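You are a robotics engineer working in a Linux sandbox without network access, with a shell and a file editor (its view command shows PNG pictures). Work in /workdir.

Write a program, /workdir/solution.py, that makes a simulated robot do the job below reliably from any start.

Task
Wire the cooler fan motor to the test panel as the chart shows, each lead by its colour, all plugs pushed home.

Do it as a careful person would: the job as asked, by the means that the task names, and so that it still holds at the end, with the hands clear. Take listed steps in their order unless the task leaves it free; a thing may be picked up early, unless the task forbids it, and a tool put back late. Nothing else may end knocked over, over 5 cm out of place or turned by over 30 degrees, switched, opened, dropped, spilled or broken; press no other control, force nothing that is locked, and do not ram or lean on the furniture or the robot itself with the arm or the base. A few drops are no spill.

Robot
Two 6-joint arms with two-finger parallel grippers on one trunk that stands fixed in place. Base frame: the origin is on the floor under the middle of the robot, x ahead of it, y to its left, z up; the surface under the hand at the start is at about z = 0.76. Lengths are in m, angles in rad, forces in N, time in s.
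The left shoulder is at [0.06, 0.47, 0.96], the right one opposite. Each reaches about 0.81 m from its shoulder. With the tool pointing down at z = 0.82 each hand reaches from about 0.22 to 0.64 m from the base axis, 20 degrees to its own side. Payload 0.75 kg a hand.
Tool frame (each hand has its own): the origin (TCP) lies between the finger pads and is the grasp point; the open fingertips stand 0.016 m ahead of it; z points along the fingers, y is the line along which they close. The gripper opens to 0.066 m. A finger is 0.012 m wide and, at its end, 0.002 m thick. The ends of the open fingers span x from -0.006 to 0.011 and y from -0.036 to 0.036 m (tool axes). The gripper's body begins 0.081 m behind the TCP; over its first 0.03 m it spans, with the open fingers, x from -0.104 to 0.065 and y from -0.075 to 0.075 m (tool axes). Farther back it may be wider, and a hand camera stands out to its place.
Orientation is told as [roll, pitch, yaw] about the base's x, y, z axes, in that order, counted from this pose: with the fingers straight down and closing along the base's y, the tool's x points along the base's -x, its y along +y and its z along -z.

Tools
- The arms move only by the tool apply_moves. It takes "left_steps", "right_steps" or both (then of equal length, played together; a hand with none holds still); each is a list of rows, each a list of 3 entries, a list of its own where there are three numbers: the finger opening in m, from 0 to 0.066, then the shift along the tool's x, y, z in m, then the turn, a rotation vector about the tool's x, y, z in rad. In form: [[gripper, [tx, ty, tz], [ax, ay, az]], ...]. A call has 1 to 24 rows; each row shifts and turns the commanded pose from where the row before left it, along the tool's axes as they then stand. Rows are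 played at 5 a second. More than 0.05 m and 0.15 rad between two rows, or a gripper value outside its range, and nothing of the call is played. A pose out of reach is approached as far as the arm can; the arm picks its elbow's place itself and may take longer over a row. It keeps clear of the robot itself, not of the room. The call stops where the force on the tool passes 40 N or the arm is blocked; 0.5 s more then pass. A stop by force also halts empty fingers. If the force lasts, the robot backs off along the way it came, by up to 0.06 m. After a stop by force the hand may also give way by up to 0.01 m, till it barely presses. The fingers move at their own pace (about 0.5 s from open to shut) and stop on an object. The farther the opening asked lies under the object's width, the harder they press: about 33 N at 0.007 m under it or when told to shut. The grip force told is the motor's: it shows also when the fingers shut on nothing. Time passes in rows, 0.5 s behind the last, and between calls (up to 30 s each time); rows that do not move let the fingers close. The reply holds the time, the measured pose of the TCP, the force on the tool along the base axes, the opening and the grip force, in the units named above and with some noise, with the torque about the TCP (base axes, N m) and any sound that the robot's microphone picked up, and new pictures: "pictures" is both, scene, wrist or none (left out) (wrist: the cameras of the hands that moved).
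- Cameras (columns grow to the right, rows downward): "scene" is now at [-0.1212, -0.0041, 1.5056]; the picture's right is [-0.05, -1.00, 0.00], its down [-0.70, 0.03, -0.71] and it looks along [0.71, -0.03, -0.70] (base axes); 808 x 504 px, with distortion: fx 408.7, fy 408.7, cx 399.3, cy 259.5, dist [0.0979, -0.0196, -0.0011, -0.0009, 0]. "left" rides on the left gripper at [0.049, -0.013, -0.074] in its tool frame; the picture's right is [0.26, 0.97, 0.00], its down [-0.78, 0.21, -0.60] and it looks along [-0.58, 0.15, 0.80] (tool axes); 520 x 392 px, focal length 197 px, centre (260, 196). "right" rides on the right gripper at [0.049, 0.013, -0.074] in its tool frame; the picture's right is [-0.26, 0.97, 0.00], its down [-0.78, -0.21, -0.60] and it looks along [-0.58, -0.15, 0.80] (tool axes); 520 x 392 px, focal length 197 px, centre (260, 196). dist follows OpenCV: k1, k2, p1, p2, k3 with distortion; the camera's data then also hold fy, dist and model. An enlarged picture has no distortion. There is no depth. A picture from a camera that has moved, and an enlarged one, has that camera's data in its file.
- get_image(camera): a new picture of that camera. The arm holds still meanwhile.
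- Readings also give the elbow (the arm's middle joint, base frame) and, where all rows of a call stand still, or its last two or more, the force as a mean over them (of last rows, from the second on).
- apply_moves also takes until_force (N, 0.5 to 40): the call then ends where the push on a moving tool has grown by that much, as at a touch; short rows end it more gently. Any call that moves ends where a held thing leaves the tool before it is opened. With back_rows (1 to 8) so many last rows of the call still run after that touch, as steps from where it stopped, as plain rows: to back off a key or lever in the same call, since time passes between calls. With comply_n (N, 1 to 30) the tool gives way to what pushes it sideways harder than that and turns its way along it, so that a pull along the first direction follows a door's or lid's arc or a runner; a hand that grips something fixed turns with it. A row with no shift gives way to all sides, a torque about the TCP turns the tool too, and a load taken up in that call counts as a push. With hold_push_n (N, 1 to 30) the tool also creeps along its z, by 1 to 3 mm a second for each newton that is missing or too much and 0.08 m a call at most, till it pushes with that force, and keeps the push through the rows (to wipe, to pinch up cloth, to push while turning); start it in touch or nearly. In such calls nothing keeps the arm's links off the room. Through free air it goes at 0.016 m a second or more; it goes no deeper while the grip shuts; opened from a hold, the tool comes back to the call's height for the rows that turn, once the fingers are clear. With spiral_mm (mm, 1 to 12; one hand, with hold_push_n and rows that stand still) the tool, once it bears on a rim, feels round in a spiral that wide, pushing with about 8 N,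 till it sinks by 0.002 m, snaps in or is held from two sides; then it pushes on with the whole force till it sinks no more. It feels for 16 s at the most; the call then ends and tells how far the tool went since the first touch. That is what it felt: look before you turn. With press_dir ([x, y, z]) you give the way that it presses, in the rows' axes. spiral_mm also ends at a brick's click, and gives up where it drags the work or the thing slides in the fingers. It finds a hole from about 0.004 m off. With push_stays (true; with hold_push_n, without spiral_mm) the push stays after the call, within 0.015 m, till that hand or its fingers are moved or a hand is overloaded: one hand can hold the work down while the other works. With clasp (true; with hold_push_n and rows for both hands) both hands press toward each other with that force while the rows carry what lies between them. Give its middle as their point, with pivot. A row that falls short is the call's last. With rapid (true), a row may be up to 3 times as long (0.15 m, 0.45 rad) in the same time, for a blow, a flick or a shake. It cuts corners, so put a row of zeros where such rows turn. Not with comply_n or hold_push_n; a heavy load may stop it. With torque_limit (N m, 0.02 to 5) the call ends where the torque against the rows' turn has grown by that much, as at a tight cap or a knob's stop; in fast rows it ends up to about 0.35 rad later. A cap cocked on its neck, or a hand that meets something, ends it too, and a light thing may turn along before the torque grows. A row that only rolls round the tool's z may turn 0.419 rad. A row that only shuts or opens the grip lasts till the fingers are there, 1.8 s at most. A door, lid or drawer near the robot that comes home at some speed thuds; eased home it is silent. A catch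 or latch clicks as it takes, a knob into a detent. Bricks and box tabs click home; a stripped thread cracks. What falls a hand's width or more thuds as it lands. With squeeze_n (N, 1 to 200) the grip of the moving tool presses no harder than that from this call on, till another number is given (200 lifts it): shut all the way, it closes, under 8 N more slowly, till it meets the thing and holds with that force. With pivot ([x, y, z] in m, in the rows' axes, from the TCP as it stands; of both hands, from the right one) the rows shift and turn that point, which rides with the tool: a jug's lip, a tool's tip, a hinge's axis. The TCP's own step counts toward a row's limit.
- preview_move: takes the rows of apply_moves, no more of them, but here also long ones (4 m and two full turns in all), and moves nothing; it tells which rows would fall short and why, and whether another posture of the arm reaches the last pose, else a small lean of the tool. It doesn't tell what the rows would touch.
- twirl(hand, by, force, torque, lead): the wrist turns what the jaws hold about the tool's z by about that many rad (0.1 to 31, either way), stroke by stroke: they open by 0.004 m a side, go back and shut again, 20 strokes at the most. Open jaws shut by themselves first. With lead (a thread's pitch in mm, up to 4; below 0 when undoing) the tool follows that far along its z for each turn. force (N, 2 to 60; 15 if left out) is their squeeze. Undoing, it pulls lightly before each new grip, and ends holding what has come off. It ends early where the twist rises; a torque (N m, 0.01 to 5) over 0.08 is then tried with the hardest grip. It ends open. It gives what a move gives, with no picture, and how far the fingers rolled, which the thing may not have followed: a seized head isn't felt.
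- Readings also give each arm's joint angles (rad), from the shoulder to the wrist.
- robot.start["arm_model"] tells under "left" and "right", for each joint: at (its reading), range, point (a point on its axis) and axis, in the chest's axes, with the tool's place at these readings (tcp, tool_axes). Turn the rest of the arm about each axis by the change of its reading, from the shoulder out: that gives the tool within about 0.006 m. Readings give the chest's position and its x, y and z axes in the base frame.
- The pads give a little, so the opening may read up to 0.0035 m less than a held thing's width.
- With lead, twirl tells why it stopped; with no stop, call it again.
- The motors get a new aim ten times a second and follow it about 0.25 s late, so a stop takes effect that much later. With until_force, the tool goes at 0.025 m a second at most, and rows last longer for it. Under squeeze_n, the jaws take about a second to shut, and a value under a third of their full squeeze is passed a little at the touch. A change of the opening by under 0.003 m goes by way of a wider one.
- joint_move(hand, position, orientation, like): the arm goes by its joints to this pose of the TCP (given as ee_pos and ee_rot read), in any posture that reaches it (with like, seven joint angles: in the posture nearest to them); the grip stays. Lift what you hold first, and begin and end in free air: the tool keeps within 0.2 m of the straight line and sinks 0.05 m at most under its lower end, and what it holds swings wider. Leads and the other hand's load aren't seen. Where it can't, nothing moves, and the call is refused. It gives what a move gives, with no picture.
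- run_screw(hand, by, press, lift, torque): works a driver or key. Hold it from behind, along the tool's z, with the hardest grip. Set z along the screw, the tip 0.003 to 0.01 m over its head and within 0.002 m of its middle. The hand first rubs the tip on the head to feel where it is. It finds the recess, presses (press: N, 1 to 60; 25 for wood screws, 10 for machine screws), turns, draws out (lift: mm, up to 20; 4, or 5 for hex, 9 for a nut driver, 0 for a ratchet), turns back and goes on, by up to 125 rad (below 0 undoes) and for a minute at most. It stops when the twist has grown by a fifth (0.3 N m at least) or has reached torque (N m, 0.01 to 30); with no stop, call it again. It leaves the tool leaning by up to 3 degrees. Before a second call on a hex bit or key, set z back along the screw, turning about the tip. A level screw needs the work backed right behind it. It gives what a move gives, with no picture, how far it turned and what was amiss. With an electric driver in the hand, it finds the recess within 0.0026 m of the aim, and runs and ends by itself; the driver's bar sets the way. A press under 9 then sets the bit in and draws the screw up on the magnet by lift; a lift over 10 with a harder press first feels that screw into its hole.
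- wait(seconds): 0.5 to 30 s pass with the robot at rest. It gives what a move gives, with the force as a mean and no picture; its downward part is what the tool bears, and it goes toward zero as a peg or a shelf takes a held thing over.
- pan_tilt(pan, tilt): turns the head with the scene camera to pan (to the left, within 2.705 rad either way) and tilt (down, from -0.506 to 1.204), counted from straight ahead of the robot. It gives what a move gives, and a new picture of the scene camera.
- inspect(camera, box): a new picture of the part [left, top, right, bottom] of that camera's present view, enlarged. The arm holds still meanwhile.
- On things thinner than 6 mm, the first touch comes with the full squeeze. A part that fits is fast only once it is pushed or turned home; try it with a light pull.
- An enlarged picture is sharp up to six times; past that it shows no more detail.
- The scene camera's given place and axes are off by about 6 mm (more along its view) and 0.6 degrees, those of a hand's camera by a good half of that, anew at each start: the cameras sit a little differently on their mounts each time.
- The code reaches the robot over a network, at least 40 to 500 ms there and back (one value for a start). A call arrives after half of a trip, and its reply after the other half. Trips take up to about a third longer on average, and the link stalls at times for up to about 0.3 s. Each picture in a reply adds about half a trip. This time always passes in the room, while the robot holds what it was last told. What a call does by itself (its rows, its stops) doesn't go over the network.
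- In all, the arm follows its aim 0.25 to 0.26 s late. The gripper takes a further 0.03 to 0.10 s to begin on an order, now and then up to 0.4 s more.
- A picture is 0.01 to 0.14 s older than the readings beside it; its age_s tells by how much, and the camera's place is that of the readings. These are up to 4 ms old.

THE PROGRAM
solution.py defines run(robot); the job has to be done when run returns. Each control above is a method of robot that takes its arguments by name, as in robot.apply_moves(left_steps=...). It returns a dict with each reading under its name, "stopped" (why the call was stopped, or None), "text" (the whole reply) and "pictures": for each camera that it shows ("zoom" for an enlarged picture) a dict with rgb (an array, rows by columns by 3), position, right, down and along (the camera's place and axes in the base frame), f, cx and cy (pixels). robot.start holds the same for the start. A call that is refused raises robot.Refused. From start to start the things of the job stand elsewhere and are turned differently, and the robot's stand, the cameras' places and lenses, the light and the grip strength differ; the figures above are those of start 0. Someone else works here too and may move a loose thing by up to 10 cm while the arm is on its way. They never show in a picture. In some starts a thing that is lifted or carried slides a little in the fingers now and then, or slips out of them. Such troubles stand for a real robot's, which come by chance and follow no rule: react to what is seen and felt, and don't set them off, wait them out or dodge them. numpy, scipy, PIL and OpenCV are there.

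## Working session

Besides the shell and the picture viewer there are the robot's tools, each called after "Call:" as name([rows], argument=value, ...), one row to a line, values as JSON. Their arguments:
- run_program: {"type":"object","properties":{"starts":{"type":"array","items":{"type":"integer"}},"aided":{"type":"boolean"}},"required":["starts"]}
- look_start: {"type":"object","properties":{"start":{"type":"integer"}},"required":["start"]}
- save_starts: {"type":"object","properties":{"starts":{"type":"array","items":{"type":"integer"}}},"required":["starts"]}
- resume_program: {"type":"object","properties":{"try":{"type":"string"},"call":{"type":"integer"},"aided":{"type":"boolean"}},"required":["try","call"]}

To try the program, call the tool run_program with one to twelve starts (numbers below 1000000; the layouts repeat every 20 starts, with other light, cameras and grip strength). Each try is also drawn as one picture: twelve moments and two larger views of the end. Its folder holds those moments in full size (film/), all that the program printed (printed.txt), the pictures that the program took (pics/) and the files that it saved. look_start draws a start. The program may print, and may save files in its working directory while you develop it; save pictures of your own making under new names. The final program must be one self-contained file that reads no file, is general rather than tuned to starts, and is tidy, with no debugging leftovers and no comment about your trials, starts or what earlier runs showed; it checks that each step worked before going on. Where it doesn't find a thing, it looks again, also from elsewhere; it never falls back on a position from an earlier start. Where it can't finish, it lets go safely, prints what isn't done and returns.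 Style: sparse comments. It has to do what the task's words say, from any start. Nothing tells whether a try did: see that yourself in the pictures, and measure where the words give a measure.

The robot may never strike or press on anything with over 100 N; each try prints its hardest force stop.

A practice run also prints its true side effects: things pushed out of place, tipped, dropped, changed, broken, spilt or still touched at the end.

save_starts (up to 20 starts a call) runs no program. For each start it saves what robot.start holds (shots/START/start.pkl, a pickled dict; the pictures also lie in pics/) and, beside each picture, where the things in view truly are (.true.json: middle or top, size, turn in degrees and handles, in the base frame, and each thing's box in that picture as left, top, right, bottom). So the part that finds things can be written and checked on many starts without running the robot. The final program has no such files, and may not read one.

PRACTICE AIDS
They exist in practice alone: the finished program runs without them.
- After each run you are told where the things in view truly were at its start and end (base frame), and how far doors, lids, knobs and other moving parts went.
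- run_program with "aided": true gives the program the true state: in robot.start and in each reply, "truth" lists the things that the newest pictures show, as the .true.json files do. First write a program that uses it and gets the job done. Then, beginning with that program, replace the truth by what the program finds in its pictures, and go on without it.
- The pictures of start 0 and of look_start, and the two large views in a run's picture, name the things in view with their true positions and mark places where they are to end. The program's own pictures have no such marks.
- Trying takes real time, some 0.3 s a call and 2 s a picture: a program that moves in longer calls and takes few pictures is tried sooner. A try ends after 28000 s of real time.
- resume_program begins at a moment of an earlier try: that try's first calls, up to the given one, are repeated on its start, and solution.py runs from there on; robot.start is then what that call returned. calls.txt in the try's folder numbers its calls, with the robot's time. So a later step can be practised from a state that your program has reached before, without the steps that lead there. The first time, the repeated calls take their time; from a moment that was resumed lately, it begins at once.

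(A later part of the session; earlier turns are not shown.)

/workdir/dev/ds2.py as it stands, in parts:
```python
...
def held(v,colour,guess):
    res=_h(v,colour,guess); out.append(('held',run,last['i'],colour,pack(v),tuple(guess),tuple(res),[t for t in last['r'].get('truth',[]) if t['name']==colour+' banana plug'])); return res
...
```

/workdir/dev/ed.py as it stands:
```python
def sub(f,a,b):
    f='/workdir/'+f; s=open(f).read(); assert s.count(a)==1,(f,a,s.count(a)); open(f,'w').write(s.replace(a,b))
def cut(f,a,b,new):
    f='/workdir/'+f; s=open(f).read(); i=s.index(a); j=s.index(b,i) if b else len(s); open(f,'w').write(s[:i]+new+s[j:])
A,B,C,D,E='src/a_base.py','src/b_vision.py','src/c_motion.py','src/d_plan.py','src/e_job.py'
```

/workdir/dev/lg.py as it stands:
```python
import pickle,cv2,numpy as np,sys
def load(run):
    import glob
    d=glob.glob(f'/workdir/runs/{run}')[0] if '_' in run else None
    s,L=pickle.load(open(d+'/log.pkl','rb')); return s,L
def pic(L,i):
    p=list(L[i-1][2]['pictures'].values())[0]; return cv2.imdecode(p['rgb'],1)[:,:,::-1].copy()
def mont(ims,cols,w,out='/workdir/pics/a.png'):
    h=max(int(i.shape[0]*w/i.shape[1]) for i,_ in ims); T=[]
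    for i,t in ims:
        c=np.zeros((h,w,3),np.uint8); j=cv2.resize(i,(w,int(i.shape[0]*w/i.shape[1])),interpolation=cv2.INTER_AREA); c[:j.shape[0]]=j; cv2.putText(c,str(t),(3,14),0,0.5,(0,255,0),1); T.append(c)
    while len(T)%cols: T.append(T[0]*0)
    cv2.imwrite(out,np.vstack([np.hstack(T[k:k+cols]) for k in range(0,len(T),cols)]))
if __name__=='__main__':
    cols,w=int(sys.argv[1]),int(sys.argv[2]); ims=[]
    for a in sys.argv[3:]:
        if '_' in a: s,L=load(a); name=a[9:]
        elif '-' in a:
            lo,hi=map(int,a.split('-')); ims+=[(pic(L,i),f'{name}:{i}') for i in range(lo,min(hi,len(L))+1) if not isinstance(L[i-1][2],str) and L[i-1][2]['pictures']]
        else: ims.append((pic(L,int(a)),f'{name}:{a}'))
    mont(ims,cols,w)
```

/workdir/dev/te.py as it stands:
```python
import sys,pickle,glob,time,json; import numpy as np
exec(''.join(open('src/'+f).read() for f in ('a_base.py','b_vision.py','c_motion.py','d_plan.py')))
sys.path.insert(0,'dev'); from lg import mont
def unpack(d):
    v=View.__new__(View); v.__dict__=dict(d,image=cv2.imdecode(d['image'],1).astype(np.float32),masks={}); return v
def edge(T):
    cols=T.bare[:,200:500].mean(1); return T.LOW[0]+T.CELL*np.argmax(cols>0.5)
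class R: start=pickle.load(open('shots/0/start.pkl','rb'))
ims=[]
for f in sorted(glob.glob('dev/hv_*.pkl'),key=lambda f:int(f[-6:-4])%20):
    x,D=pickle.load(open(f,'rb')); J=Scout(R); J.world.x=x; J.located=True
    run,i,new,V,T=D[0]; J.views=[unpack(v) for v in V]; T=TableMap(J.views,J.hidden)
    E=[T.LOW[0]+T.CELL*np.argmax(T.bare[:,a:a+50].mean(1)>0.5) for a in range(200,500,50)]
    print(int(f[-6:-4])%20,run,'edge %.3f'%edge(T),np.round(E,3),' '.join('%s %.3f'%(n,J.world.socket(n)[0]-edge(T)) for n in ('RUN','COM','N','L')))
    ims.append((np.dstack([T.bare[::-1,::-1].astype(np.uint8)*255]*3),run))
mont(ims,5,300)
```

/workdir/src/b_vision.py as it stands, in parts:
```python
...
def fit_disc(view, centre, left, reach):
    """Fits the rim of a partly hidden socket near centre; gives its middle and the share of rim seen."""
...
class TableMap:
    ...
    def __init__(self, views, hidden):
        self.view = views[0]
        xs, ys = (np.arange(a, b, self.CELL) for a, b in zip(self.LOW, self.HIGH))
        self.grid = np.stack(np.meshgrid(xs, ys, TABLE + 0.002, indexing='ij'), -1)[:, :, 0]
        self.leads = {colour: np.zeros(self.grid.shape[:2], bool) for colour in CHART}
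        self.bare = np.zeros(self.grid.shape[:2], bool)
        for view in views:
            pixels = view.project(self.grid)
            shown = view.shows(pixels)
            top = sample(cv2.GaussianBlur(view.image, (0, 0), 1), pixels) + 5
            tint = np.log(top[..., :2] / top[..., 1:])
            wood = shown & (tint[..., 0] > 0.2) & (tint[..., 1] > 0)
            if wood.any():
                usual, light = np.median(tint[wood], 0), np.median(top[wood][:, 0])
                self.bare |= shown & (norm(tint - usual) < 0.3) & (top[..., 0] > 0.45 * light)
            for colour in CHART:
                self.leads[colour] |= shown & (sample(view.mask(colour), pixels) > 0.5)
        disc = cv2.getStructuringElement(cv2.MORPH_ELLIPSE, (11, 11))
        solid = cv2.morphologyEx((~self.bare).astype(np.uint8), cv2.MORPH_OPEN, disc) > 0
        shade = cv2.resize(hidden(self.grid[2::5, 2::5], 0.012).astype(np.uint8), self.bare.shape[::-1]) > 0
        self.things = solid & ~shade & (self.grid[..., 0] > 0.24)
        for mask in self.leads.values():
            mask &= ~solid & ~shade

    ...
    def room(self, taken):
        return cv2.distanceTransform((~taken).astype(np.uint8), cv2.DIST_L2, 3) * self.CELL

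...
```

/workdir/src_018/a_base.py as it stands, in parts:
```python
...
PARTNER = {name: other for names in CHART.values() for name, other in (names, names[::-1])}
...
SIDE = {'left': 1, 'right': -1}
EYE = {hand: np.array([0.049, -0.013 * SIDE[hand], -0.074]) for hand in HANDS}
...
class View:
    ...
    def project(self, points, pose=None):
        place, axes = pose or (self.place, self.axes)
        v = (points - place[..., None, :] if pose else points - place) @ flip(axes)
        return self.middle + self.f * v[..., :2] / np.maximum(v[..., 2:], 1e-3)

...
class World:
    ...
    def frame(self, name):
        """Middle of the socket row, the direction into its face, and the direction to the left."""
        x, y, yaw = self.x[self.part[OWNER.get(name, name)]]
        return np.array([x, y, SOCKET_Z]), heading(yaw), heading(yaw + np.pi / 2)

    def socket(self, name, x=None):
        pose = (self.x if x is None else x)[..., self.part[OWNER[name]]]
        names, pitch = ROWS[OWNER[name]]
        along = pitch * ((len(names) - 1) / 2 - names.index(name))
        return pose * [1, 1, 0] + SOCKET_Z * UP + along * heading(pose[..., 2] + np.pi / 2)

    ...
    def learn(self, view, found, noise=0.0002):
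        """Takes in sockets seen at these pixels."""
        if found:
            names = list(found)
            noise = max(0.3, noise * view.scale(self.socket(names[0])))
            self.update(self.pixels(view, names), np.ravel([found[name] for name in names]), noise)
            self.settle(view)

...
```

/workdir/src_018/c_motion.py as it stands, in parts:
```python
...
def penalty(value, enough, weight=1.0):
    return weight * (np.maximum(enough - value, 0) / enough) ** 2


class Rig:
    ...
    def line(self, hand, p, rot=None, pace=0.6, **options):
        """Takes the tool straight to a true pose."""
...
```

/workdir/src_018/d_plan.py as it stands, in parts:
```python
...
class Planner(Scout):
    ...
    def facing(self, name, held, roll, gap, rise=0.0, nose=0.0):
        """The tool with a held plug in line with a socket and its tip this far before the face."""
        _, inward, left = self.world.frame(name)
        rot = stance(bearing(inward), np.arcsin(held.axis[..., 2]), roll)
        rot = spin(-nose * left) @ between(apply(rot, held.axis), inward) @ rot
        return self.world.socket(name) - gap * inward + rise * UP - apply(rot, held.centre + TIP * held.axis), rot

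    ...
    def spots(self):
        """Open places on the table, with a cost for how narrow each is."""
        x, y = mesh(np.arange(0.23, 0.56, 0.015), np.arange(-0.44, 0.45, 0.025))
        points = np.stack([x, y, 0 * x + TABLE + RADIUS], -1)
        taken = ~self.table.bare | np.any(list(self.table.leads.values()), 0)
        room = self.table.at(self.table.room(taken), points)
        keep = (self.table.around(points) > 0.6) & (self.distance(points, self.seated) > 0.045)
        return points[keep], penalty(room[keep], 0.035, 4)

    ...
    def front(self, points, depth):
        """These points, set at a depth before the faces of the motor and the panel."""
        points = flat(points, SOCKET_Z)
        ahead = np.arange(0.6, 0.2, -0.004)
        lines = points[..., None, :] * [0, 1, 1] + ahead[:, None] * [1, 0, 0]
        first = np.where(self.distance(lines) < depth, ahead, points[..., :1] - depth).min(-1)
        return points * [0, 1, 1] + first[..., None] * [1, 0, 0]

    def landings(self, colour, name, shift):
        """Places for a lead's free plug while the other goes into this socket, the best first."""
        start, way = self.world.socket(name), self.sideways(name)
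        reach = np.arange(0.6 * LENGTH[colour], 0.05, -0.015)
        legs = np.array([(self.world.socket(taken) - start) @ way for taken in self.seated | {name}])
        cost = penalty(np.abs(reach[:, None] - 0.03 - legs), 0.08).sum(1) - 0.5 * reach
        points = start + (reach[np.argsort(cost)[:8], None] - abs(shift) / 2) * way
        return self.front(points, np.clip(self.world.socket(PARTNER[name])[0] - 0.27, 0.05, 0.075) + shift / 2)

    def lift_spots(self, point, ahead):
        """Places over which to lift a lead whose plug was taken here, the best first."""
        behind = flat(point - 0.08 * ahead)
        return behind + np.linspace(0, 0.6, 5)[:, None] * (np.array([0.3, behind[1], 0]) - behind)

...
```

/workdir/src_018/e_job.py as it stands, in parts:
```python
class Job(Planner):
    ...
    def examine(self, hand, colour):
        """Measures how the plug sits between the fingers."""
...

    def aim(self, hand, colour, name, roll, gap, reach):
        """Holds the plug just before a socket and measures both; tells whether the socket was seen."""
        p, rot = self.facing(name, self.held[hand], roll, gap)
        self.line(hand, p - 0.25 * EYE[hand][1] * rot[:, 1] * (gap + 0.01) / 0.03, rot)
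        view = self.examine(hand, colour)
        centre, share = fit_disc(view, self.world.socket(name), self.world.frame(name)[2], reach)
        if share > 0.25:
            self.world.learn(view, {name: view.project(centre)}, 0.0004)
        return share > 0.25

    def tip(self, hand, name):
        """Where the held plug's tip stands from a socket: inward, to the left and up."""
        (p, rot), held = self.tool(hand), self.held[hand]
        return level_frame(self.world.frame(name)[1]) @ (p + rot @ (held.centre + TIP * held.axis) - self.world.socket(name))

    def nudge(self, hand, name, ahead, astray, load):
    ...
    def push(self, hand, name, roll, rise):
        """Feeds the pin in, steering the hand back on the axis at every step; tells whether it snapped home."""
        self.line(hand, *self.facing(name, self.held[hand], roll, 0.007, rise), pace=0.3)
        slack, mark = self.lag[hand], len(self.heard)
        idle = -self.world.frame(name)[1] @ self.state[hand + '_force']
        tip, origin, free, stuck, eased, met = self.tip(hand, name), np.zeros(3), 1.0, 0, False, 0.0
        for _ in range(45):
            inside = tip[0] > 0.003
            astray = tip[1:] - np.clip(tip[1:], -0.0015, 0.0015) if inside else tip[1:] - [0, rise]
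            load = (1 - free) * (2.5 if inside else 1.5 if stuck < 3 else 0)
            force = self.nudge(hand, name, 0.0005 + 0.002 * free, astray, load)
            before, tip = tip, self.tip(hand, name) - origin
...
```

```bash
cd /workdir && cat > /tmp/e.py <<'EOF'
from ed import *
sub(B,"""        disc = cv2.getStructuringElement""","""        share = self.bare[xs < 0.5][:, np.abs(ys) < 0.3].mean(1)
        self.edge = xs[np.argmax(share >= 0.8 * share.max())]
        disc = cv2.getStructuringElement""")
sub(D,"        return points[keep], penalty(room[keep], 0.035, 4)","        return points[keep], (penalty(room, 0.035, 4) + penalty(x - self.table.edge, 0.1, 8))[keep]")
sub(D,"""        points = start + (reach[np.argsort(cost)[:8], None] - abs(shift) / 2) * way
        return self.front(points, np.clip(self.world.socket(PARTNER[name])[0] - 0.27, 0.05, 0.075) + shift / 2)
""","""        end = self.world.socket(PARTNER[name])
        points = end + (reach[np.argsort(cost)[:8], None] - abs(shift) / 2 - (end - start) @ way) * way
        points = self.front(points, np.clip(end[0] - self.table.edge - 0.06, 0.05, 0.075) + shift / 2)
        return np.maximum(points, [self.table.edge + 0.04, -np.inf, 0])
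""")
sub(D,"np.array([0.3, behind[1], 0])","np.array([self.table.edge + 0.09, behind[1], 0])")
sub(E,"""    def aim(self, hand, colour, name, roll, gap, reach):
        \"\"\"Holds the plug just before a socket and measures both; tells whether the socket was seen.\"\"\"
        p, rot = self.facing(name, self.held[hand], roll, gap)
        self.line(hand, p - 0.25 * EYE[hand][1] * rot[:, 1] * (gap + 0.01) / 0.03, rot)
        view = self.examine(hand, colour)
        centre, share = fit_disc(view, self.world.socket(name), self.world.frame(name)[2], reach)
        if share > 0.25:
            self.world.learn(view, {name: view.project(centre)}, 0.0004)
        return share > 0.25
""","""    def aim(self, hand, colour, name, roll, gap, reach):
        \"\"\"Holds the plug just before a socket and measures both; tells whether the socket was seen.\"\"\"
        # The farther out the camera sits, the more its own finger hides, and the hand steps aside for it.
        out = abs(EYE[hand][1] + self.world.x[self.world.part[hand, 'mount']][1])
        aside = 2.3 * max(out - 0.012, 0) - 0.11 * (gap + 0.01)
        for more in (0, 0.007):
            p, rot = self.facing(name, self.held[hand], roll, gap)
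            self.line(hand, p - SIDE[hand] * (aside + more) * rot[:, 1], rot)
            view = self.examine(hand, colour)
            centre, share = fit_disc(view, self.world.socket(name), self.world.frame(name)[2], reach)
            if share > 0.25:
                self.world.learn(view, {name: view.project(centre)}, 0.0004)
                return True
        return False
""")
sub(E,"""        self.line(hand, *self.facing(name, self.held[hand], roll, 0.007, rise), pace=0.3)
        slack, mark""","""        if abs(self.tip(hand, name)[1]) > 0.005:
            self.line(hand, *self.facing(name, self.held[hand], roll, 0.014, rise), pace=0.3)
        self.line(hand, *self.facing(name, self.held[hand], roll, 0.007, rise), pace=0.3)
        slack, mark""")
EOF
PYTHONPATH=dev python3 /tmp/e.py; sed -i 's/def edge(T):/def edge(T):\n    return T.edge/' dev/te.py; python3 dev/te.py | cut -c1-28 | awk '{printf "%s:%s ",$1,$4}'; echo; python3 dev/lg.py 4 400 018_start62 68-74 301-306 018_start64 66-69  018_start65 77-81
```

```text
1:0.242 1:0.240 1:0.234 2:0.212 2:0.212 2:0.216 3:0.216 3:0.212 4:0.322 4:0.324 5:0.288 5:0.288 6:0.244 6:0.242 9:0.206 9:0.204 9:0.204 10:0.214 10:0.212 13:0.216 13:0.212 14:0.214 15:0.240 16:0.210 16:0.214 16:0.212 
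```

```bash
cd /workdir; ls; ls dev; wc -l src/*; cat dev/build.sh; cat dev/ed.py
```

```text
__pycache__
dev
pics
runs
shots
solution.py
src
src_014
src_015
src_016
src_018
start0
tools_view.py
tools_view2.py
a1.py
a10.py
a11.py
a2.py
a3.py
a4.py
a5.py
a6.py
a7.py
a8.py
a9.py
b1.py
b2.py
bb.py
bb2.py
bl.py
build.sh
cal.pkl
ds.py
ds2.py
ds_014_start12.pkl
ds_014_start13.pkl
ds_014_start2.pkl
ds_014_start6.pkl
ds_014_start8.pkl
ds_015_start21.pkl
ds_015_start22.pkl
ds_015_start26.pkl
ds_015_start29.pkl
ds_015_start33.pkl
ds_015_start36.pkl
ds_016_start41.pkl
ds_016_start42.pkl
ds_016_start43.pkl
ds_016_start44.pkl
ds_016_start45.pkl
ds_016_start46.pkl
ds_016_start49.pkl
ds_016_start50.pkl
ds_016_start53.pkl
ds_016_start54.pkl
ds_016_start55.pkl
ds_016_start56.pkl
ds_018_start61.pkl
ds_018_start62.pkl
ds_018_start63.pkl
ds_018_start64.pkl
ds_018_start65.pkl
ds_018_start69.pkl
ds_018_start70.pkl
ds_018_start76.pkl
e1.py
e2.py
e3.py
e4.py
e5.py
e6.py
e7.py
e8.py
ed.py
end.py
exp1.py
exp2.py
ext.py
f1.py
fake.py
fk.py
g1.py
g2.py
g3.py
g4.py
g5.py
g6.py
g7.py
g8.py
g9.py
h1.py
held.pkl
hv.py
hv2.py
hv_015_start21.pkl
hv_015_start22.pkl
hv_015_start26.pkl
hv_015_start29.pkl
hv_015_start33.pkl
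hv_015_start36.pkl
hv_016_start41.pkl
hv_016_start42.pkl
hv_016_start43.pkl
hv_016_start44.pkl
hv_016_start45.pkl
hv_016_start46.pkl
hv_016_start49.pkl
hv_016_start50.pkl
hv_016_start53.pkl
hv_016_start54.pkl
hv_016_start55.pkl
hv_016_start56.pkl
hv_018_start61.pkl
hv_018_start62.pkl
hv_018_start63.pkl
hv_018_start64.pkl
hv_018_start65.pkl
hv_018_start69.pkl
hv_018_start70.pkl
hv_018_start76.pkl
kin.py
lay.py
lay2.py
leads.py
lg.py
lib0.py
lying.pkl
m1.py
mont.py
p1.py
pk.sh
prev.npy
pu.py
pu2.py
rp.py
rs.py
sn.py
t1.py
t2.py
t3.py
t4.py
t5.py
t6.py
t7.py
t8.py
t9.py
tail.py
te.py
tk.py
tk2.py
tp1.py
tp2.py
tp3.py
tplan.py
tr.sh
ts.sh
tv1.py
vis0.py
vs.py
vs2.py
wl.py
x1.py
  353 src/a_base.py
  317 src/b_vision.py
  286 src/c_motion.py
  334 src/d_plan.py
  410 src/e_job.py
 1700 total
#!/bin/sh
cd /workdir
if [ "$1" = final ]; then cat src/[a-e]_*.py > solution.py; else cat src/[a-e]_*.py dev/tail.py > solution.py; fi
python3 -m py_compile solution.py && wc -l solution.py
def sub(f,a,b):
    f='/workdir/'+f; s=open(f).read(); assert s.count(a)==1,(f,a,s.count(a)); open(f,'w').write(s.replace(a,b))
def cut(f,a,b,new):
    f='/workdir/'+f; s=open(f).read(); i=s.index(a); j=s.index(b,i) if b else len(s); open(f,'w').write(s[:i]+new+s[j:])
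A,B,C,D,E='src/a_base.py','src/b_vision.py','src/c_motion.py','src/d_plan.py','src/e_job.py'
```

```bash
cd /workdir; cat src/a_base.py src/b_vision.py
```

```text
"""Wires the cooler fan motor to the test panel with four banana leads."""
from collections import namedtuple
from itertools import combinations, product

import cv2
import numpy as np
from scipy.spatial.transform import Rotation

# Leads in working order: the two sockets of each, and its length between the plugs.
CHART = {'yellow': ('RUN', 'OUT'), 'blue': ('START', '2.5 uF'), 'black': ('N', 'COM'), 'red': ('IN', 'L')}
LENGTH = {'yellow': 0.47, 'blue': 0.39, 'red': 0.29, 'black': 0.32}
ROWS = {'panel': (('N', '4 uF', '2.5 uF', 'OUT', 'IN', 'L'), 0.042), 'motor': (('RUN', 'START', 'COM'), 0.040)}
OWNER = {name: unit for unit, (names, _) in ROWS.items() for name in names}
COLOUR = {name: colour for colour, names in CHART.items() for name in names}
PARTNER = {name: other for names in CHART.values() for name, other in (names, names[::-1])}

TABLE, SOCKET_Z, DISC = 0.76, 0.802, 0.0075
FLANK = 0.585  # the arms keep within the robot's own half width, clear of walls
# A plug, measured from the middle of its body.
RADIUS, HALF, TIP, BOOT = 0.00585, 0.0148, 0.0293, 0.024
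HANDS = ('left', 'right')
SIDE = {'left': 1, 'right': -1}
EYE = {hand: np.array([0.049, -0.013 * SIDE[hand], -0.074]) for hand in HANDS}
UP = np.array([0.0, 0.0, 1.0])
DOWNWARD = np.diag([-1.0, 1.0, -1.0])

Plug = namedtuple('Plug', 'centre axis score')


class Setback(Exception):
    """A step did not work; the job goes on from a new look."""


def norm(v):
    return np.linalg.norm(v, axis=-1)


def unit(v):
    return v / np.maximum(norm(v), 1e-12)[..., None]


def ramp(v, low, high):
    return np.clip((v - low) / (high - low), 0, 1)


def spin(vector):
    vector = np.asarray(vector, float)
    return Rotation.from_rotvec(vector.reshape(-1, 3)).as_matrix().reshape(vector.shape + (3,))


def unspin(matrix):
    return Rotation.from_matrix(matrix.reshape(-1, 3, 3)).as_rotvec().reshape(matrix.shape[:-1])


def flip(matrix):
    return np.swapaxes(matrix, -1, -2)


def apply(matrix, v):
    return (matrix @ np.asarray(v)[..., None])[..., 0]


def heading(yaw):
    return np.stack([np.cos(yaw), np.sin(yaw), np.zeros_like(yaw)], -1)


def bearing(v):
    return np.arctan2(v[..., 1], v[..., 0])


def stance(yaw, tilt, roll=0.0):
    """Tool axes with the fingers leaning by tilt toward yaw, then rolled about that heading."""
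    return (spin(np.multiply.outer(yaw, UP)) @ spin(np.multiply.outer(roll, [1.0, 0, 0]))
            @ spin(np.multiply.outer(tilt, [0, -1.0, 0])) @ DOWNWARD)


def between(a, b):
    """The least rotation that takes direction a to direction b."""
    across = np.cross(a, b)
    return spin(unit(across) * np.arctan2(norm(across), np.sum(a * b, -1))[..., None])


class Arm:
    """Kinematics of one arm; every method takes batches."""
    JOINTS = [0, 1, 3, 4, 5, 6]

    def __init__(self, start, hand):
        model = start['arm_model'][hand]
        chest = np.array(start['chest position'])
        self.at, self.range, self.point, self.axis = (
            np.array(model[key], float)[self.JOINTS] for key in ('at', 'range', 'point', 'axis'))
        self.point += chest
        self.axis = unit(self.axis)
        self.tcp = np.array(model['tcp']) + chest
        self.axes = Rotation.from_matrix(np.array(model['tool_axes']).T).as_matrix()
        self.shoulder, elbow, wrist = self.point[[1, 2, 4]]
        upper, fore = elbow - self.shoulder, wrist - elbow
        self.upper, self.fore, self.hand = norm(upper), norm(fore), norm(self.tcp - wrist)
        self.azimuth = bearing(wrist - self.shoulder)
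        self.slopes = [np.arctan2(v[2], v @ heading(self.azimuth)) for v in (upper, fore)]

    def forward(self, q):
        """TCP, tool axes, and each joint's point and axis."""
        turns = spin(self.axis * (q - self.at)[..., None])
        rot, shift = np.broadcast_to(np.eye(3), q.shape[:-1] + (3, 3)), 0.0
        points, axes = [], []
        for j in range(6):
            points.append(rot @ self.point[j] + shift)
            axes.append(rot @ self.axis[j])
            rot = rot @ turns[..., j, :, :]
            shift = points[-1] - rot @ self.point[j]
        return rot @ self.tcp + shift, rot @ self.axes, np.stack(points, -2), np.stack(axes, -2)

    def pose(self, q):
        return self.forward(q)[:2]

    def jacobian(self, q):
        p, _, points, axes = self.forward(q)
        return flip(np.concatenate([np.cross(axes, p[..., None, :] - points), axes], -1))

    def inverse(self, p, rot, branch=1):
        """Joint angles with the wrist bent to the side given by branch (1 or -1)."""
        v = p - self.hand * rot[..., 2] - self.shoulder
        far, rise = norm(v), np.arctan2(v[..., 2], norm(v[..., :2]))
        a, b = self.upper, self.fore
        upper = rise + np.arccos(np.clip((a * a + far ** 2 - b * b) / (2 * a * far), -1, 1)) - self.slopes[0]
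        fore = rise - np.arccos(np.clip((b * b + far ** 2 - a * a) / (2 * b * far), -1, 1)) - self.slopes[1]
        q = np.zeros(v.shape[:-1] + (6,))
        q[..., :3] = self.at[:3] + np.stack([self.axis[0, 2] * (bearing(v) - self.azimuth), -upper, upper - fore], -1)
        _, straight, _, axes = self.forward(q)
        basis = np.stack([axes[..., 3, :], axes[..., 4, :], np.cross(axes[..., 3, :], axes[..., 4, :])], -1)
        m = flip(basis) @ rot @ flip(straight) @ basis
        q[..., 3] = np.arctan2(branch * m[..., 1, 0], -branch * m[..., 2, 0])
        q[..., 4] = branch * np.arctan2(np.hypot(m[..., 1, 0], m[..., 2, 0]), m[..., 0, 0])
        q[..., 5] = np.arctan2(branch * m[..., 0, 1], branch * m[..., 0, 2])
        return q

    def nearest(self, p, rot, like):
        options = np.array([self.inverse(p, rot, branch) for branch in (1, -1)])
        options[..., [3, 5]] += 2 * np.pi * np.round((like - options)[..., [3, 5]] / (2 * np.pi))
        return np.where((norm(options[0] - like) <= norm(options[1] - like))[..., None], options[0], options[1])

    def through(self, points, q):
        """Keeps the wrist angles of q and solves the first three joints for these TCP points."""
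        q = q.copy()
        for _ in range(7):
            jac = self.jacobian(q)[..., :3, :3]
            step = apply(flip(jac) @ np.linalg.inv(jac @ flip(jac) + 1e-4 * np.eye(3)), points - self.pose(q)[0])
            q[..., :3] += np.clip(step, -0.4, 0.4)
        return q

    def bend(self, q):
        return q[..., 2] - self.at[2] + self.slopes[0] - self.slopes[1]

    def slack(self, q):
        """How far, in rad, the joints are from their stops and the elbow from straight."""
        stops = np.minimum(q - self.range[:, 0], self.range[:, 1] - q).min(-1)
        return np.minimum(stops, self.bend(q) - 0.3)

    def loads(self, q):
        """Relative gravity torques at the joints."""
        p, _, points, axes = self.forward(q)
        masses = np.stack([points[..., 2, :], points[..., 4, :], (p + points[..., 4, :]) / 2], -2)
        weights = np.array([[0, 0, 0], [0.8, 0.6, 0.9], [0, 1.2, 1.8], [0, 0, 8], [0, 0, 8], [0, 0, 0]])
        levers = weights @ masses - weights.sum(1)[:, None] * points
        return np.sum(axes * np.cross(levers, -UP), -1)


class View:
    """A picture with its camera; hand and q tell the arm that it rides on."""

    def __init__(self, picture, hand=None, q=None, opening=0.0):
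        self.hand, self.q, self.opening, self.tool = hand, q, opening, None
        self.image = picture['rgb'].astype(np.float32)
        self.f, self.middle = picture['f'], np.array([picture['cx'], picture['cy']])
        axes = Rotation.from_matrix(np.array([picture[key] for key in ('right', 'down', 'along')])).as_matrix()
        self.told = self.place, self.axes = np.array(picture['position'], float), axes
        self.masks = {}

    def project(self, points, pose=None):
        place, axes = pose or (self.place, self.axes)
        v = (points - place[..., None, :] if pose else points - place) @ flip(axes)
        return self.middle + self.f * v[..., :2] / np.maximum(v[..., 2:], 1e-3)

    def at_height(self, pixels, z):
        rays = np.concatenate([(pixels - self.middle) / self.f, np.ones(pixels.shape[:-1] + (1,))], -1) @ self.axes
        return self.place + rays * (z - self.place[2]) / np.minimum(rays[..., 2:], -1e-3)

    def shows(self, pixels, border=0):
        return np.all((pixels >= border) & (pixels <= np.array(self.image.shape[1::-1]) - 1 - border), -1)

    def scale(self, point):
        """Pixels per metre at a point."""
        return self.f / max((point - self.place) @ self.axes[2], 0.01)

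    def behind_fingers(self, points, margin=0.0, flare=0.2):
        if self.hand is None:
            return np.zeros(points.shape[:-1], bool)
        p, rot = self.tool
        eye, local = (self.place - p) @ rot, (points - p) @ rot
        share = np.linspace(0.04, 0.105, 27) / norm(local - eye)[..., None]
        x, y, z = np.moveaxis(eye + np.minimum(share, 1)[..., None] * (local - eye)[..., None, :], -1, 0)
        return np.any((np.abs(y) > max(self.opening / 2, RADIUS + 0.0001) - margin) & (z < 0.017 + margin)
                      & (np.abs(x - 0.002) < 0.007 + margin + flare * (0.016 - z)), -1)

    def mask(self, colour):
        if colour not in self.masks:
            self.masks[colour] = likeness(cv2.GaussianBlur(self.image, (0, 0), 0.7), colour)
        return self.masks[colour]


class World:
    """Kalman filter over the errors of the cameras and arms and the poses of motor and panel."""
    WANDER = np.array([0.002, 0.002, 0.002, 0.004, 0.004, 0.004])

    def __init__(self, arms):
        self.arms = arms
        spreads = {'scene': [0.006] * 3 + [0.011] * 3, 'panel': [0.1, 0.1, 0.3], 'motor': [0.1, 0.1, 0.3]}
        for hand in HANDS:
            spreads[hand, 'offset'] = [0.015] * 3 + [0.035] * 3
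            spreads[hand, 'flex'] = [1e-6] + [0.008] * 4 + [1e-6]
            spreads[hand, 'wander'] = self.WANDER
            spreads[hand, 'mount'] = [0.0035] * 3 + [0.005] * 3
        ends = np.cumsum([len(s) for s in spreads.values()])
        self.part = {key: slice(end - len(s), end) for (key, s), end in zip(spreads.items(), ends)}
        self.cov = np.diag(np.concatenate(list(spreads.values())) ** 2)
        self.x = np.zeros(len(self.cov))
        self.last = {hand: arm.at for hand, arm in arms.items()}

    def memory(self, hand, q):
        return np.exp(-norm(q - self.last[hand]) / 0.4)

    def error(self, hand, q, x=None):
        """True joint angles less the readings q."""
        x = self.x if x is None else x
        offset, flex, wander = (x[..., self.part[hand, key]] for key in ('offset', 'flex', 'wander'))
        return offset + flex * self.arms[hand].loads(q) + wander * self.memory(hand, q)[..., None]

    def tool(self, hand, q, x=None):
        return self.arms[hand].pose(q + self.error(hand, q, x))

    def camera(self, view, x):
        place, axes = view.told
        if view.hand is None:
            shift = x[..., self.part['scene']]
            return place + shift[..., :3], axes @ flip(spin(shift[..., 3:]))
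        mount = x[..., self.part[view.hand, 'mount']]
        p0, rot0 = self.arms[view.hand].pose(view.q)
        p, rot = self.tool(view.hand, view.q, x)
        return p + apply(rot, (place - p0) @ rot0 + mount[..., :3]), axes @ rot0 @ flip(rot @ spin(mount[..., 3:]))

    def settle(self, view):
        view.place, view.axes = self.camera(view, self.x)
        if view.hand:
            view.tool = self.tool(view.hand, view.q)
        return view

    def frame(self, name):
        """Middle of the socket row, the direction into its face, and the direction to the left."""
        x, y, yaw = self.x[self.part[OWNER.get(name, name)]]
        return np.array([x, y, SOCKET_Z]), heading(yaw), heading(yaw + np.pi / 2)

    def socket(self, name, x=None):
        pose = (self.x if x is None else x)[..., self.part[OWNER[name]]]
        names, pitch = ROWS[OWNER[name]]
        along = pitch * ((len(names) - 1) / 2 - names.index(name))
        return pose * [1, 1, 0] + SOCKET_Z * UP + along * heading(pose[..., 2] + np.pi / 2)

    def loosen(self, name, spread):
        part = self.part[name]
        self.cov[part, part] += np.diag(np.square(spread))

    def reset(self, name, pose):
        part = self.part[name]
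        self.x[part] = pose
        self.cov[part], self.cov[:, part] = 0, 0
        self.loosen(name, [0.012, 0.012, 0.05])

    def arrive(self, hand, q):
        """What the arm's model misses at one posture fades as the arm moves on."""
        keep, part = self.memory(hand, q), self.part[hand, 'wander']
        self.x[part] *= keep
        self.cov[part] *= keep
        self.cov[:, part] *= keep
        self.loosen((hand, 'wander'), self.WANDER * np.sqrt(1 - keep ** 2))
        self.last[hand] = q

    def pixels(self, view, names):
        def predict(x):
            points = np.stack([self.socket(name, x) for name in names], -2)
            return view.project(points, self.camera(view, x)).reshape(len(x), -1)
        return predict

    @staticmethod
    def linearise(predict, x):
        values = predict(np.vstack([x, x + 1e-6 * np.eye(len(x))]))
        return values[0], (values[1:] - values[0]).T / 1e-6

    def update(self, predict, seen, noise):
        x = self.x
        for _ in range(4):
            value, jac = self.linearise(predict, x)
            gain = self.cov @ jac.T @ np.linalg.inv(jac @ self.cov @ jac.T + noise ** 2 * np.eye(len(value)))
            x = self.x + gain @ (seen - value + jac @ (x - self.x))
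        self.x, self.cov = x, self.cov - gain @ jac @ self.cov
        self.cov = (self.cov + self.cov.T) / 2

    def learn(self, view, found, noise=0.0002):
        """Takes in sockets seen at these pixels."""
        if found:
            names = list(found)
            noise = max(0.3, noise * view.scale(self.socket(names[0])))
            self.update(self.pixels(view, names), np.ravel([found[name] for name in names]), noise)
            self.settle(view)

    def learn_mount(self, view, point, pixel):
        """Takes in a point of the hand, given in tool axes, seen at this pixel."""
        def predict(x):
            p, rot = self.tool(view.hand, view.q, x)
            return view.project((p + rot @ point)[:, None], self.camera(view, x))[:, 0]
        self.update(predict, pixel, 0.8)

    def match(self, view, blobs, names):
        """The largest consistent pairing of dark discs with these sockets."""
        if not len(blobs) or not names:
            return {}
        mean, jac = self.linearise(self.pixels(view, names), self.x)
        scales = np.array([view.scale(self.socket(name)) for name in names])
        cov = jac @ self.cov @ jac.T + np.diag(np.repeat(np.maximum(0.6, 0.0005 * scales), 2) ** 2)
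        sized = np.abs(np.log(blobs[:, 2] / (2 * DISC * scales[:, None]))) < 0.33
        rows = np.arange(2 * len(names)).reshape(-1, 2)

        def distances(mean, cov):
            gaps = blobs[:, :2] - mean.reshape(-1, 1, 2)
            inverse = np.linalg.inv(cov[rows[:, :, None], rows[:, None, :]])
< truncated lines 336-416 >
...           middle = a - along[i] * step
            gaps = norm(middle + along[:, None, None] * step - points)
            score = np.sum(ramp(gaps.min(1), 0.003, 0)) - 5 * abs(norm(step) - 1)
            if score > best_score:
                found = {socket: blobs[gap.argmin(), :2] for socket, gap in zip(free, gaps) if gap.min() < 0.003}
                best, best_score = (np.array([*middle[:2], bearing(step) - np.pi / 2]), found), score
    return best


def edges(view, mask, pixels, normals, reach, width):
    """Along each outward normal: the offset in pixels at which the mask falls off, and how clearly."""
    n, w = int(np.ceil(reach)), max(2, int(round(width)))
    offsets = np.arange(-n - w, n + w) + 0.5
    line = pixels[:, None] + offsets[:, None] * normals[:, None]
    sums = np.pad(np.cumsum(sample(mask, line), 1), ((0, 0), (1, 0)))
    steps = (2 * sums[:, w:-w] - sums[:, :-2 * w] - sums[:, 2 * w:]) / w
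    best = np.argmax(steps - 0.2 * np.abs(np.arange(-n, n + 1)) / n, 1)
    strength = steps[np.arange(len(best)), best] * view.shows(pixels, 3)
    span = 3 if w > 2 else 2
    near = best[:, None] - n + np.arange(-span, span + 0.1, 0.5)
    colours = sample(view.image, pixels[:, None] + near[..., None] * normals[:, None])
    change = colours[:, :1] - colours[:, -1:]
    inside = np.clip(np.sum((colours - colours[:, -1:]) * change, -1) / (np.sum(change ** 2, -1) + 1), 0, 1)
    return best - n - span - 0.25 + 0.5 * inside.sum(1), strength


def fit_disc(view, centre, left, reach):
    """Fits the rim of a partly hidden socket near centre; gives its middle and the share of rim seen."""
    scale = view.scale(centre)
    grey = cv2.GaussianBlur(view.image.min(2), (0, 0), 0.7)
    plane = np.array([left, UP])
    angles = np.linspace(0, 2 * np.pi, 40, endpoint=False)
    ring = np.stack([np.cos(angles), np.sin(angles)], -1) @ plane
    grid = np.arange(-reach, reach + 1e-6, 0.0005)
    places = centre + np.array(list(product(grid, grid))) @ plane
    light = np.percentile(sample(grey, view.project(places[::7, None] + 1.4 * DISC * ring)), 95)
    dark = ramp(grey, 0.85 * light, 0.45 * light).astype(np.float32)
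    inner, deep, outer = (sample(dark, view.project(places[:, None] + k * DISC * ring)) for k in (0.87, 0.7, 1.14))
    centre = places[np.mean(np.maximum(np.minimum(inner, deep) - outer, 0), 1).argmax()]
    for search in (0.0012, 0.0008, 0.0006):
        pixels = view.project(centre + DISC * ring)
        tangents = np.roll(pixels, -1, 0) - np.roll(pixels, 1, 0)
        normals = unit(tangents[:, ::-1] * [1, -1])
        normals *= np.sign(np.sum(normals * (pixels - view.project(centre)), -1))[:, None]
        offsets, strength = edges(view, dark, pixels, normals, max(2, search * scale), 0.0006 * scale)
        weights = (strength > 0.4) / (1 + (offsets / max(1, search * scale / 2)) ** 2)
        jac = normals @ (view.project(centre + 1e-5 * plane) - view.project(centre)).T / 1e-5
        centre = centre + np.linalg.solve(jac.T * weights @ jac + 1e6 * np.eye(2), jac.T * weights @ offsets) @ plane
    return centre, np.mean((strength > 0.4) & (np.abs(offsets) < max(1, 0.0004 * scale)))


def outline(view, centre, axis):
    """Points on a plug's silhouette, and for each a second point that gives the contour's direction."""
    eye = view.place - centre
    ahead = eye @ axis
    toward = unit(eye - ahead * axis)
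    across = np.cross(axis, toward)
    graze = np.arccos(min(0.9, RADIUS / (eye @ toward)))
    stations = []
    for sign in (1, -1):
        stations += [(s, RADIUS, sign * graze, 1e-4, 0, 0) for s in np.linspace(-0.013, 0.0135, 14)]
        stations += [(-HALF - k * (BOOT - HALF), 0.004 - 0.0014 * k, sign * graze, 1e-4, 1.65e-5, 0)
                     for k in np.linspace(0.3, 0.9, 5)]
        hidden_end = sign * ahead < HALF
        arc = np.linspace(-0.9, 0.9, 15) * graze if hidden_end else np.pi + np.linspace(-0.9, 0.9, 15) * (np.pi - graze)
        stations += [(sign * HALF, RADIUS - 0.0003, angle, 0, 0, 0.02) for angle in arc]
    stations = np.array(stations)

    def place(s, r, angle):
        return centre + s[:, None] * axis + r[:, None] * (np.cos(angle)[:, None] * toward + np.sin(angle)[:, None] * across)

    points, beside = place(*stations[:, :3].T), place(*(stations[:, :3] + stations[:, 3:]).T)
    circle = np.linspace(0, 2 * np.pi, 16)
    pixels, clear = view.project(points), np.ones(len(points), bool)
    for rings, own in (([(-HALF, RADIUS), (HALF, RADIUS)], stations[:, 1] > 0.005),
                       ([(-HALF, 0.0042), (-BOOT, 0.003), (-0.034, 0.003)], stations[:, 1] < 0.005),
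                       ([(HALF, 0.002), (TIP, 0.002)], np.full(len(points), ahead < HALF))):
        hull = cv2.convexHull(view.project(np.vstack([place(s + 0 * circle, r + 0 * circle, circle)
                                                      for s, r in rings])).astype(np.float32))
        clear &= own | np.array([cv2.pointPolygonTest(hull, (float(u), float(v)), True) < -1 for u, v in pixels])
    inward = centre + np.clip(stations[:, :1], -BOOT, HALF) * np.where(stations[:, 5:] > 0, 0.5, 1) * axis
    return points[clear], beside[clear], inward[clear]


def fit_plug(view, colour, start, frame, spread, tail=0.0):
    """Fits a plug's silhouette. spread holds how far it may lie from start: along the three rows of
    frame (the first is its axis), and in turn toward the other two. tail is the rear end's share of the score."""
    centre, axis = start.centre, start.axis
    scale = view.scale(centre)
    prior = np.diag(1 / np.square(spread))
    state = np.zeros(5)
    for search in (0.005, 0.004, 0.003, 0.002, 0.0012, 0.0008, 0.0008):
        points, beside, inward = outline(view, centre, axis)
        seen = ~view.behind_fingers(points, flare=0 if colour in ('grey', 'dark') else 0.1)
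        points, beside, inward = points[seen], beside[seen], inward[seen]
        if len(points) < 8:
            return Plug(centre, axis, 0.0)
        pixels = view.project(points)
        normals = unit((view.project(beside) - pixels)[:, ::-1] * [1, -1])
        normals *= np.sign(np.sum(normals * (pixels - view.project(inward)), -1))[:, None]
        offsets, strength = edges(view, view.mask(colour), pixels, normals, max(2, search * scale), 0.0008 * scale)
        lever = ((points - centre) @ axis)[:, None]
        moves = [np.broadcast_to(row, points.shape) for row in frame] + [lever * row for row in frame[1:]]
        jac = np.stack([np.sum((view.project(points + 1e-5 * m) - pixels) * normals, -1) for m in moves], -1) / 1e-5
        noise, step = max(0.6, 0.25 * search * scale), np.zeros(5)
        for k in range(3):
            weights = ramp(strength, 0.2, 0.5) / (noise ** 2 * (1 + 3 * (k == 0)) + (offsets - jac @ step) ** 2)
            step = np.linalg.solve(jac.T * weights @ jac + prior, jac.T * weights @ offsets - prior @ state)
        state += step
        centre, axis = start.centre + state[:3] @ frame, unit(start.axis + state[3:] @ frame[1:])
    good, rear = (strength > 0.3) & (np.abs(offsets - jac @ step) < max(1, 0.0004 * scale)), lever[:, 0] < -0.011
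    return Plug(centre, axis, (1 - tail) * good.mean() + tail * good[rear].sum() / max(rear.sum(), 12))


def level_frame(axis):
    left = unit(np.cross(UP, axis))
    return np.array([axis, left, np.cross(axis, left)])


def patch(s, t):
    return np.array(list(product(s, t)), float) * 0.001


# Where a lying plug shows its colour and where it does not, in its own axes.
STENCIL = [(patch(np.arange(-12, 13, 4), (-4, -2, 0, 2, 4)), 1.0), (patch((-28, -25, -22, -19), (0,)), 0.3),
           (patch(np.arange(-12, 13, 4), (-10.5, 10.5)), -0.7), (patch((22, 25), (-4, 0, 4)), -0.6),
           (patch((-27, -24), (-7, 7)), -0.3)]


def lying_plugs(view, colour, low, high):
    """Plugs of this colour that lie on the table between the corners low and high, the clearest first."""
    z = TABLE + RADIUS
    xs, ys = (np.arange(a - 0.03, b + 0.03, 0.001) for a, b in zip(low[:2], high[:2]))
    grid = np.stack(np.meshgrid(xs, ys, z), -1)[:, :, 0]
    pixels = view.project(grid)
    top = sample(view.mask(colour), pixels) * view.shows(pixels).astype(np.float32)
    thick, wide = cv2.blur(top, (9, 9)), cv2.blur(top, (41, 41))
    likely = (thick > 0.55) & (wide < 0.6) & np.all((grid[..., :2] > low[:2]) & (grid[..., :2] < high[:2]), -1)
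    likely = likely[::2, ::2]
    likely[likely] = ~view.behind_fingers(grid[::2, ::2][likely], 0.003)
    cells = np.argwhere(likely)[:20000, ::-1] * 2.0
    if not len(cells):
        return []
    yaws = np.radians(np.arange(0, 360, 10))
    offsets = np.vstack([points for points, _ in STENCIL]) * 1000
    weights = np.concatenate([np.full(len(points), weight / len(points)) for points, weight in STENCIL])
    scores = np.array([sample(top, cells[:, None] + offsets @ spin(yaw * UP)[:2, :2].T) @ weights for yaw in yaws])
    plugs = []
    for _ in range(8):
        k, i = np.unravel_index(scores.argmax(), scores.shape)
        if scores[k, i] < 0.62:
            break
        guess = Plug(grid[int(cells[i, 1]), int(cells[i, 0])], heading(yaws[k]), scores[k, i])
        gaps = (cells - cells[i]) @ level_frame(guess.axis)[:2, :2].T
        scores[:, (np.abs(gaps[:, 0]) < 24) & (np.abs(gaps[:, 1]) < 8)] = 0
        plug = fit_plug(view, colour, guess, level_frame(guess.axis), [0.004, 0.004, 1e-5, 0.15, 0.01])
        if plug.score > 0.4:
            plugs.append(plug._replace(score=(plug.score + guess.score / 1.3) / 2))
    return sorted(plugs, key=lambda plug: -plug.score)


def propped(view, colour, plug):
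    """Fits a lying plug again, allowing for a stiff wire that holds its tail off the table."""
    fits, ray = [], plug.centre - view.place
    for dip in (0, 0.14, 0.28, 0.42, -0.14):
        axis = np.cos(dip) * unit(plug.axis * [1, 1, 0]) - np.sin(dip) * UP
        height = TABLE + max(RADIUS * np.cos(dip) + HALF * abs(np.sin(dip)), 0.002 + TIP * np.sin(dip))
        start = Plug(view.place + ray * (height - view.place[2]) / ray[2], axis, 0)
        fits.append(fit_plug(view, colour, start, level_frame(axis), [0.004, 0.004, 0.001, 0.15, 0.06 if dip else 0.02]))
    best = max(fits, key=lambda fit: fit.score - 0.25 * abs(fit.axis[2]))
    return best if best.score > plug.score + 0.06 else plug


def held_plug(view, colour, guess):
    """Finds the plug between the fingers; guess and result are in tool axes."""
    p, rot = view.tool
    looks = ('grey', 'dark') if colour == 'black' else (colour,)
    frame = np.array([guess.axis, [0, 1, 0], np.cross(guess.axis, [0, 1, 0])]) @ rot.T
    start = Plug(p + rot @ guess.centre, frame[0], 0)
    give = 0.04 if colour == 'black' else 0.07
    same = [fit_plug(view, look, start, frame, [0.003, 0.001, 0.002, 0.02, give], 0.5) for look in looks]
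    fits = [(fit.score + 0.08, fit) for fit in same]
    for slide, pitch, look in product((0, -0.005, 0.005, -0.011, 0.011), (0, -0.2, 0.2, -0.45, 0.45), looks):
        if max(fit.score for _, fit in fits) > 0.85:
            break
        axis = rot @ spin([0, pitch, 0]) @ guess.axis
        frame = np.array([axis, rot[:, 1], np.cross(axis, rot[:, 1])])
        start = Plug(p + rot @ guess.centre + slide * axis, axis, 0)
        fit = fit_plug(view, look, start, frame, [0.006, 0.001, 0.002, 0.02, 0.15], 0.5)
        fits.append((fit.score - 0.1 * abs(pitch) - 3 * abs(slide), fit))
    best = max(fits, key=lambda pair: pair[0])[1]
    return Plug((best.centre - p) @ rot, best.axis @ rot, best.score)


def fingertip(views, side):
    """The corner of an open finger in tool axes, its pixel, and how clearly the views show it."""
    corner = np.array([0.0084, side * 0.0334, 0.016])
    p, rot = views[0].tool
    pixel, *ends = views[0].project(p + (corner + np.array([[0, 0, 0], [-5, 0, 0], [1, 2.3 * side, -5]]) / 1000) @ rot.T)
    ways = unit(ends - pixel)
    grid = pixel + np.array(list(product(np.arange(-25, 25.1, 0.5), repeat=2)))
    total = 0
    for view, (way, other) in product(views, (ways, ways[::-1])):
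        bright, out = np.log(view.image.max(2) + 20), 1.2 * unit(way * (way @ other) - other)
        line = grid[:, None] + np.arange(2.0, 14)[:, None] * way
        total = total + np.clip(sample(bright, line + out) - sample(bright, line - out), -0.3, 1).mean(1)
    return corner, grid[total.argmax()], total.max() / (2 * len(views))


class TableMap:
    """What the head camera shows of the table, as maps with cells of 2 mm."""
    CELL, LOW, HIGH = 0.002, np.array([0.12, -0.7]), np.array([0.8, 0.7])

    def __init__(self, views, hidden):
        self.view = views[0]
        xs, ys = (np.arange(a, b, self.CELL) for a, b in zip(self.LOW, self.HIGH))
        self.grid = np.stack(np.meshgrid(xs, ys, TABLE + 0.002, indexing='ij'), -1)[:, :, 0]
        self.leads = {colour: np.zeros(self.grid.shape[:2], bool) for colour in CHART}
        self.bare = np.zeros(self.grid.shape[:2], bool)
        for view in views:
            pixels = view.project(self.grid)
            shown = view.shows(pixels)
            top = sample(cv2.GaussianBlur(view.image, (0, 0), 1), pixels) + 5
            tint = np.log(top[..., :2] / top[..., 1:])
            wood = shown & (tint[..., 0] > 0.2) & (tint[..., 1] > 0)
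            if wood.any():
                usual, light = np.median(tint[wood], 0), np.median(top[wood][:, 0])
                self.bare |= shown & (norm(tint - usual) < 0.3) & (top[..., 0] > 0.45 * light)
            for colour in CHART:
                self.leads[colour] |= shown & (sample(view.mask(colour), pixels) > 0.5)
        share = self.bare[xs < 0.5][:, np.abs(ys) < 0.3].mean(1)
        self.edge = xs[np.argmax(share >= 0.8 * share.max())]
        disc = cv2.getStructuringElement(cv2.MORPH_ELLIPSE, (11, 11))
        solid = cv2.morphologyEx((~self.bare).astype(np.uint8), cv2.MORPH_OPEN, disc) > 0
        shade = cv2.resize(hidden(self.grid[2::5, 2::5], 0.012).astype(np.uint8), self.bare.shape[::-1]) > 0
        self.things = solid & ~shade & (self.grid[..., 0] > 0.24)
        for mask in self.leads.values():
            mask &= ~solid & ~shade

    def at(self, layer, points):
        cells = np.clip(np.round((points[..., :2] - self.LOW) / self.CELL).astype(int), 0, np.array(layer.shape) - 1)
        return layer[cells[..., 0], cells[..., 1]]

    def around(self, points):
        """The share of bare table on a ring round each point."""
        return self.at(self.bare, points[..., None, :] + 0.03 * heading(np.linspace(0, 6, 22))).mean(-1)

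    def room(self, taken):
        return cv2.distanceTransform((~taken).astype(np.uint8), cv2.DIST_L2, 3) * self.CELL

    def may_be_filled(self, points):
        """Whether something standing on the table could reach up to these points."""
        eye = self.view.place
        behind = eye + (points - eye) * (TABLE - eye[2]) / (points[..., 2:] - eye[2])
        return self.at(self.things, points) & self.at(self.things, behind) & self.at(self.things, (points + behind) / 2)
```

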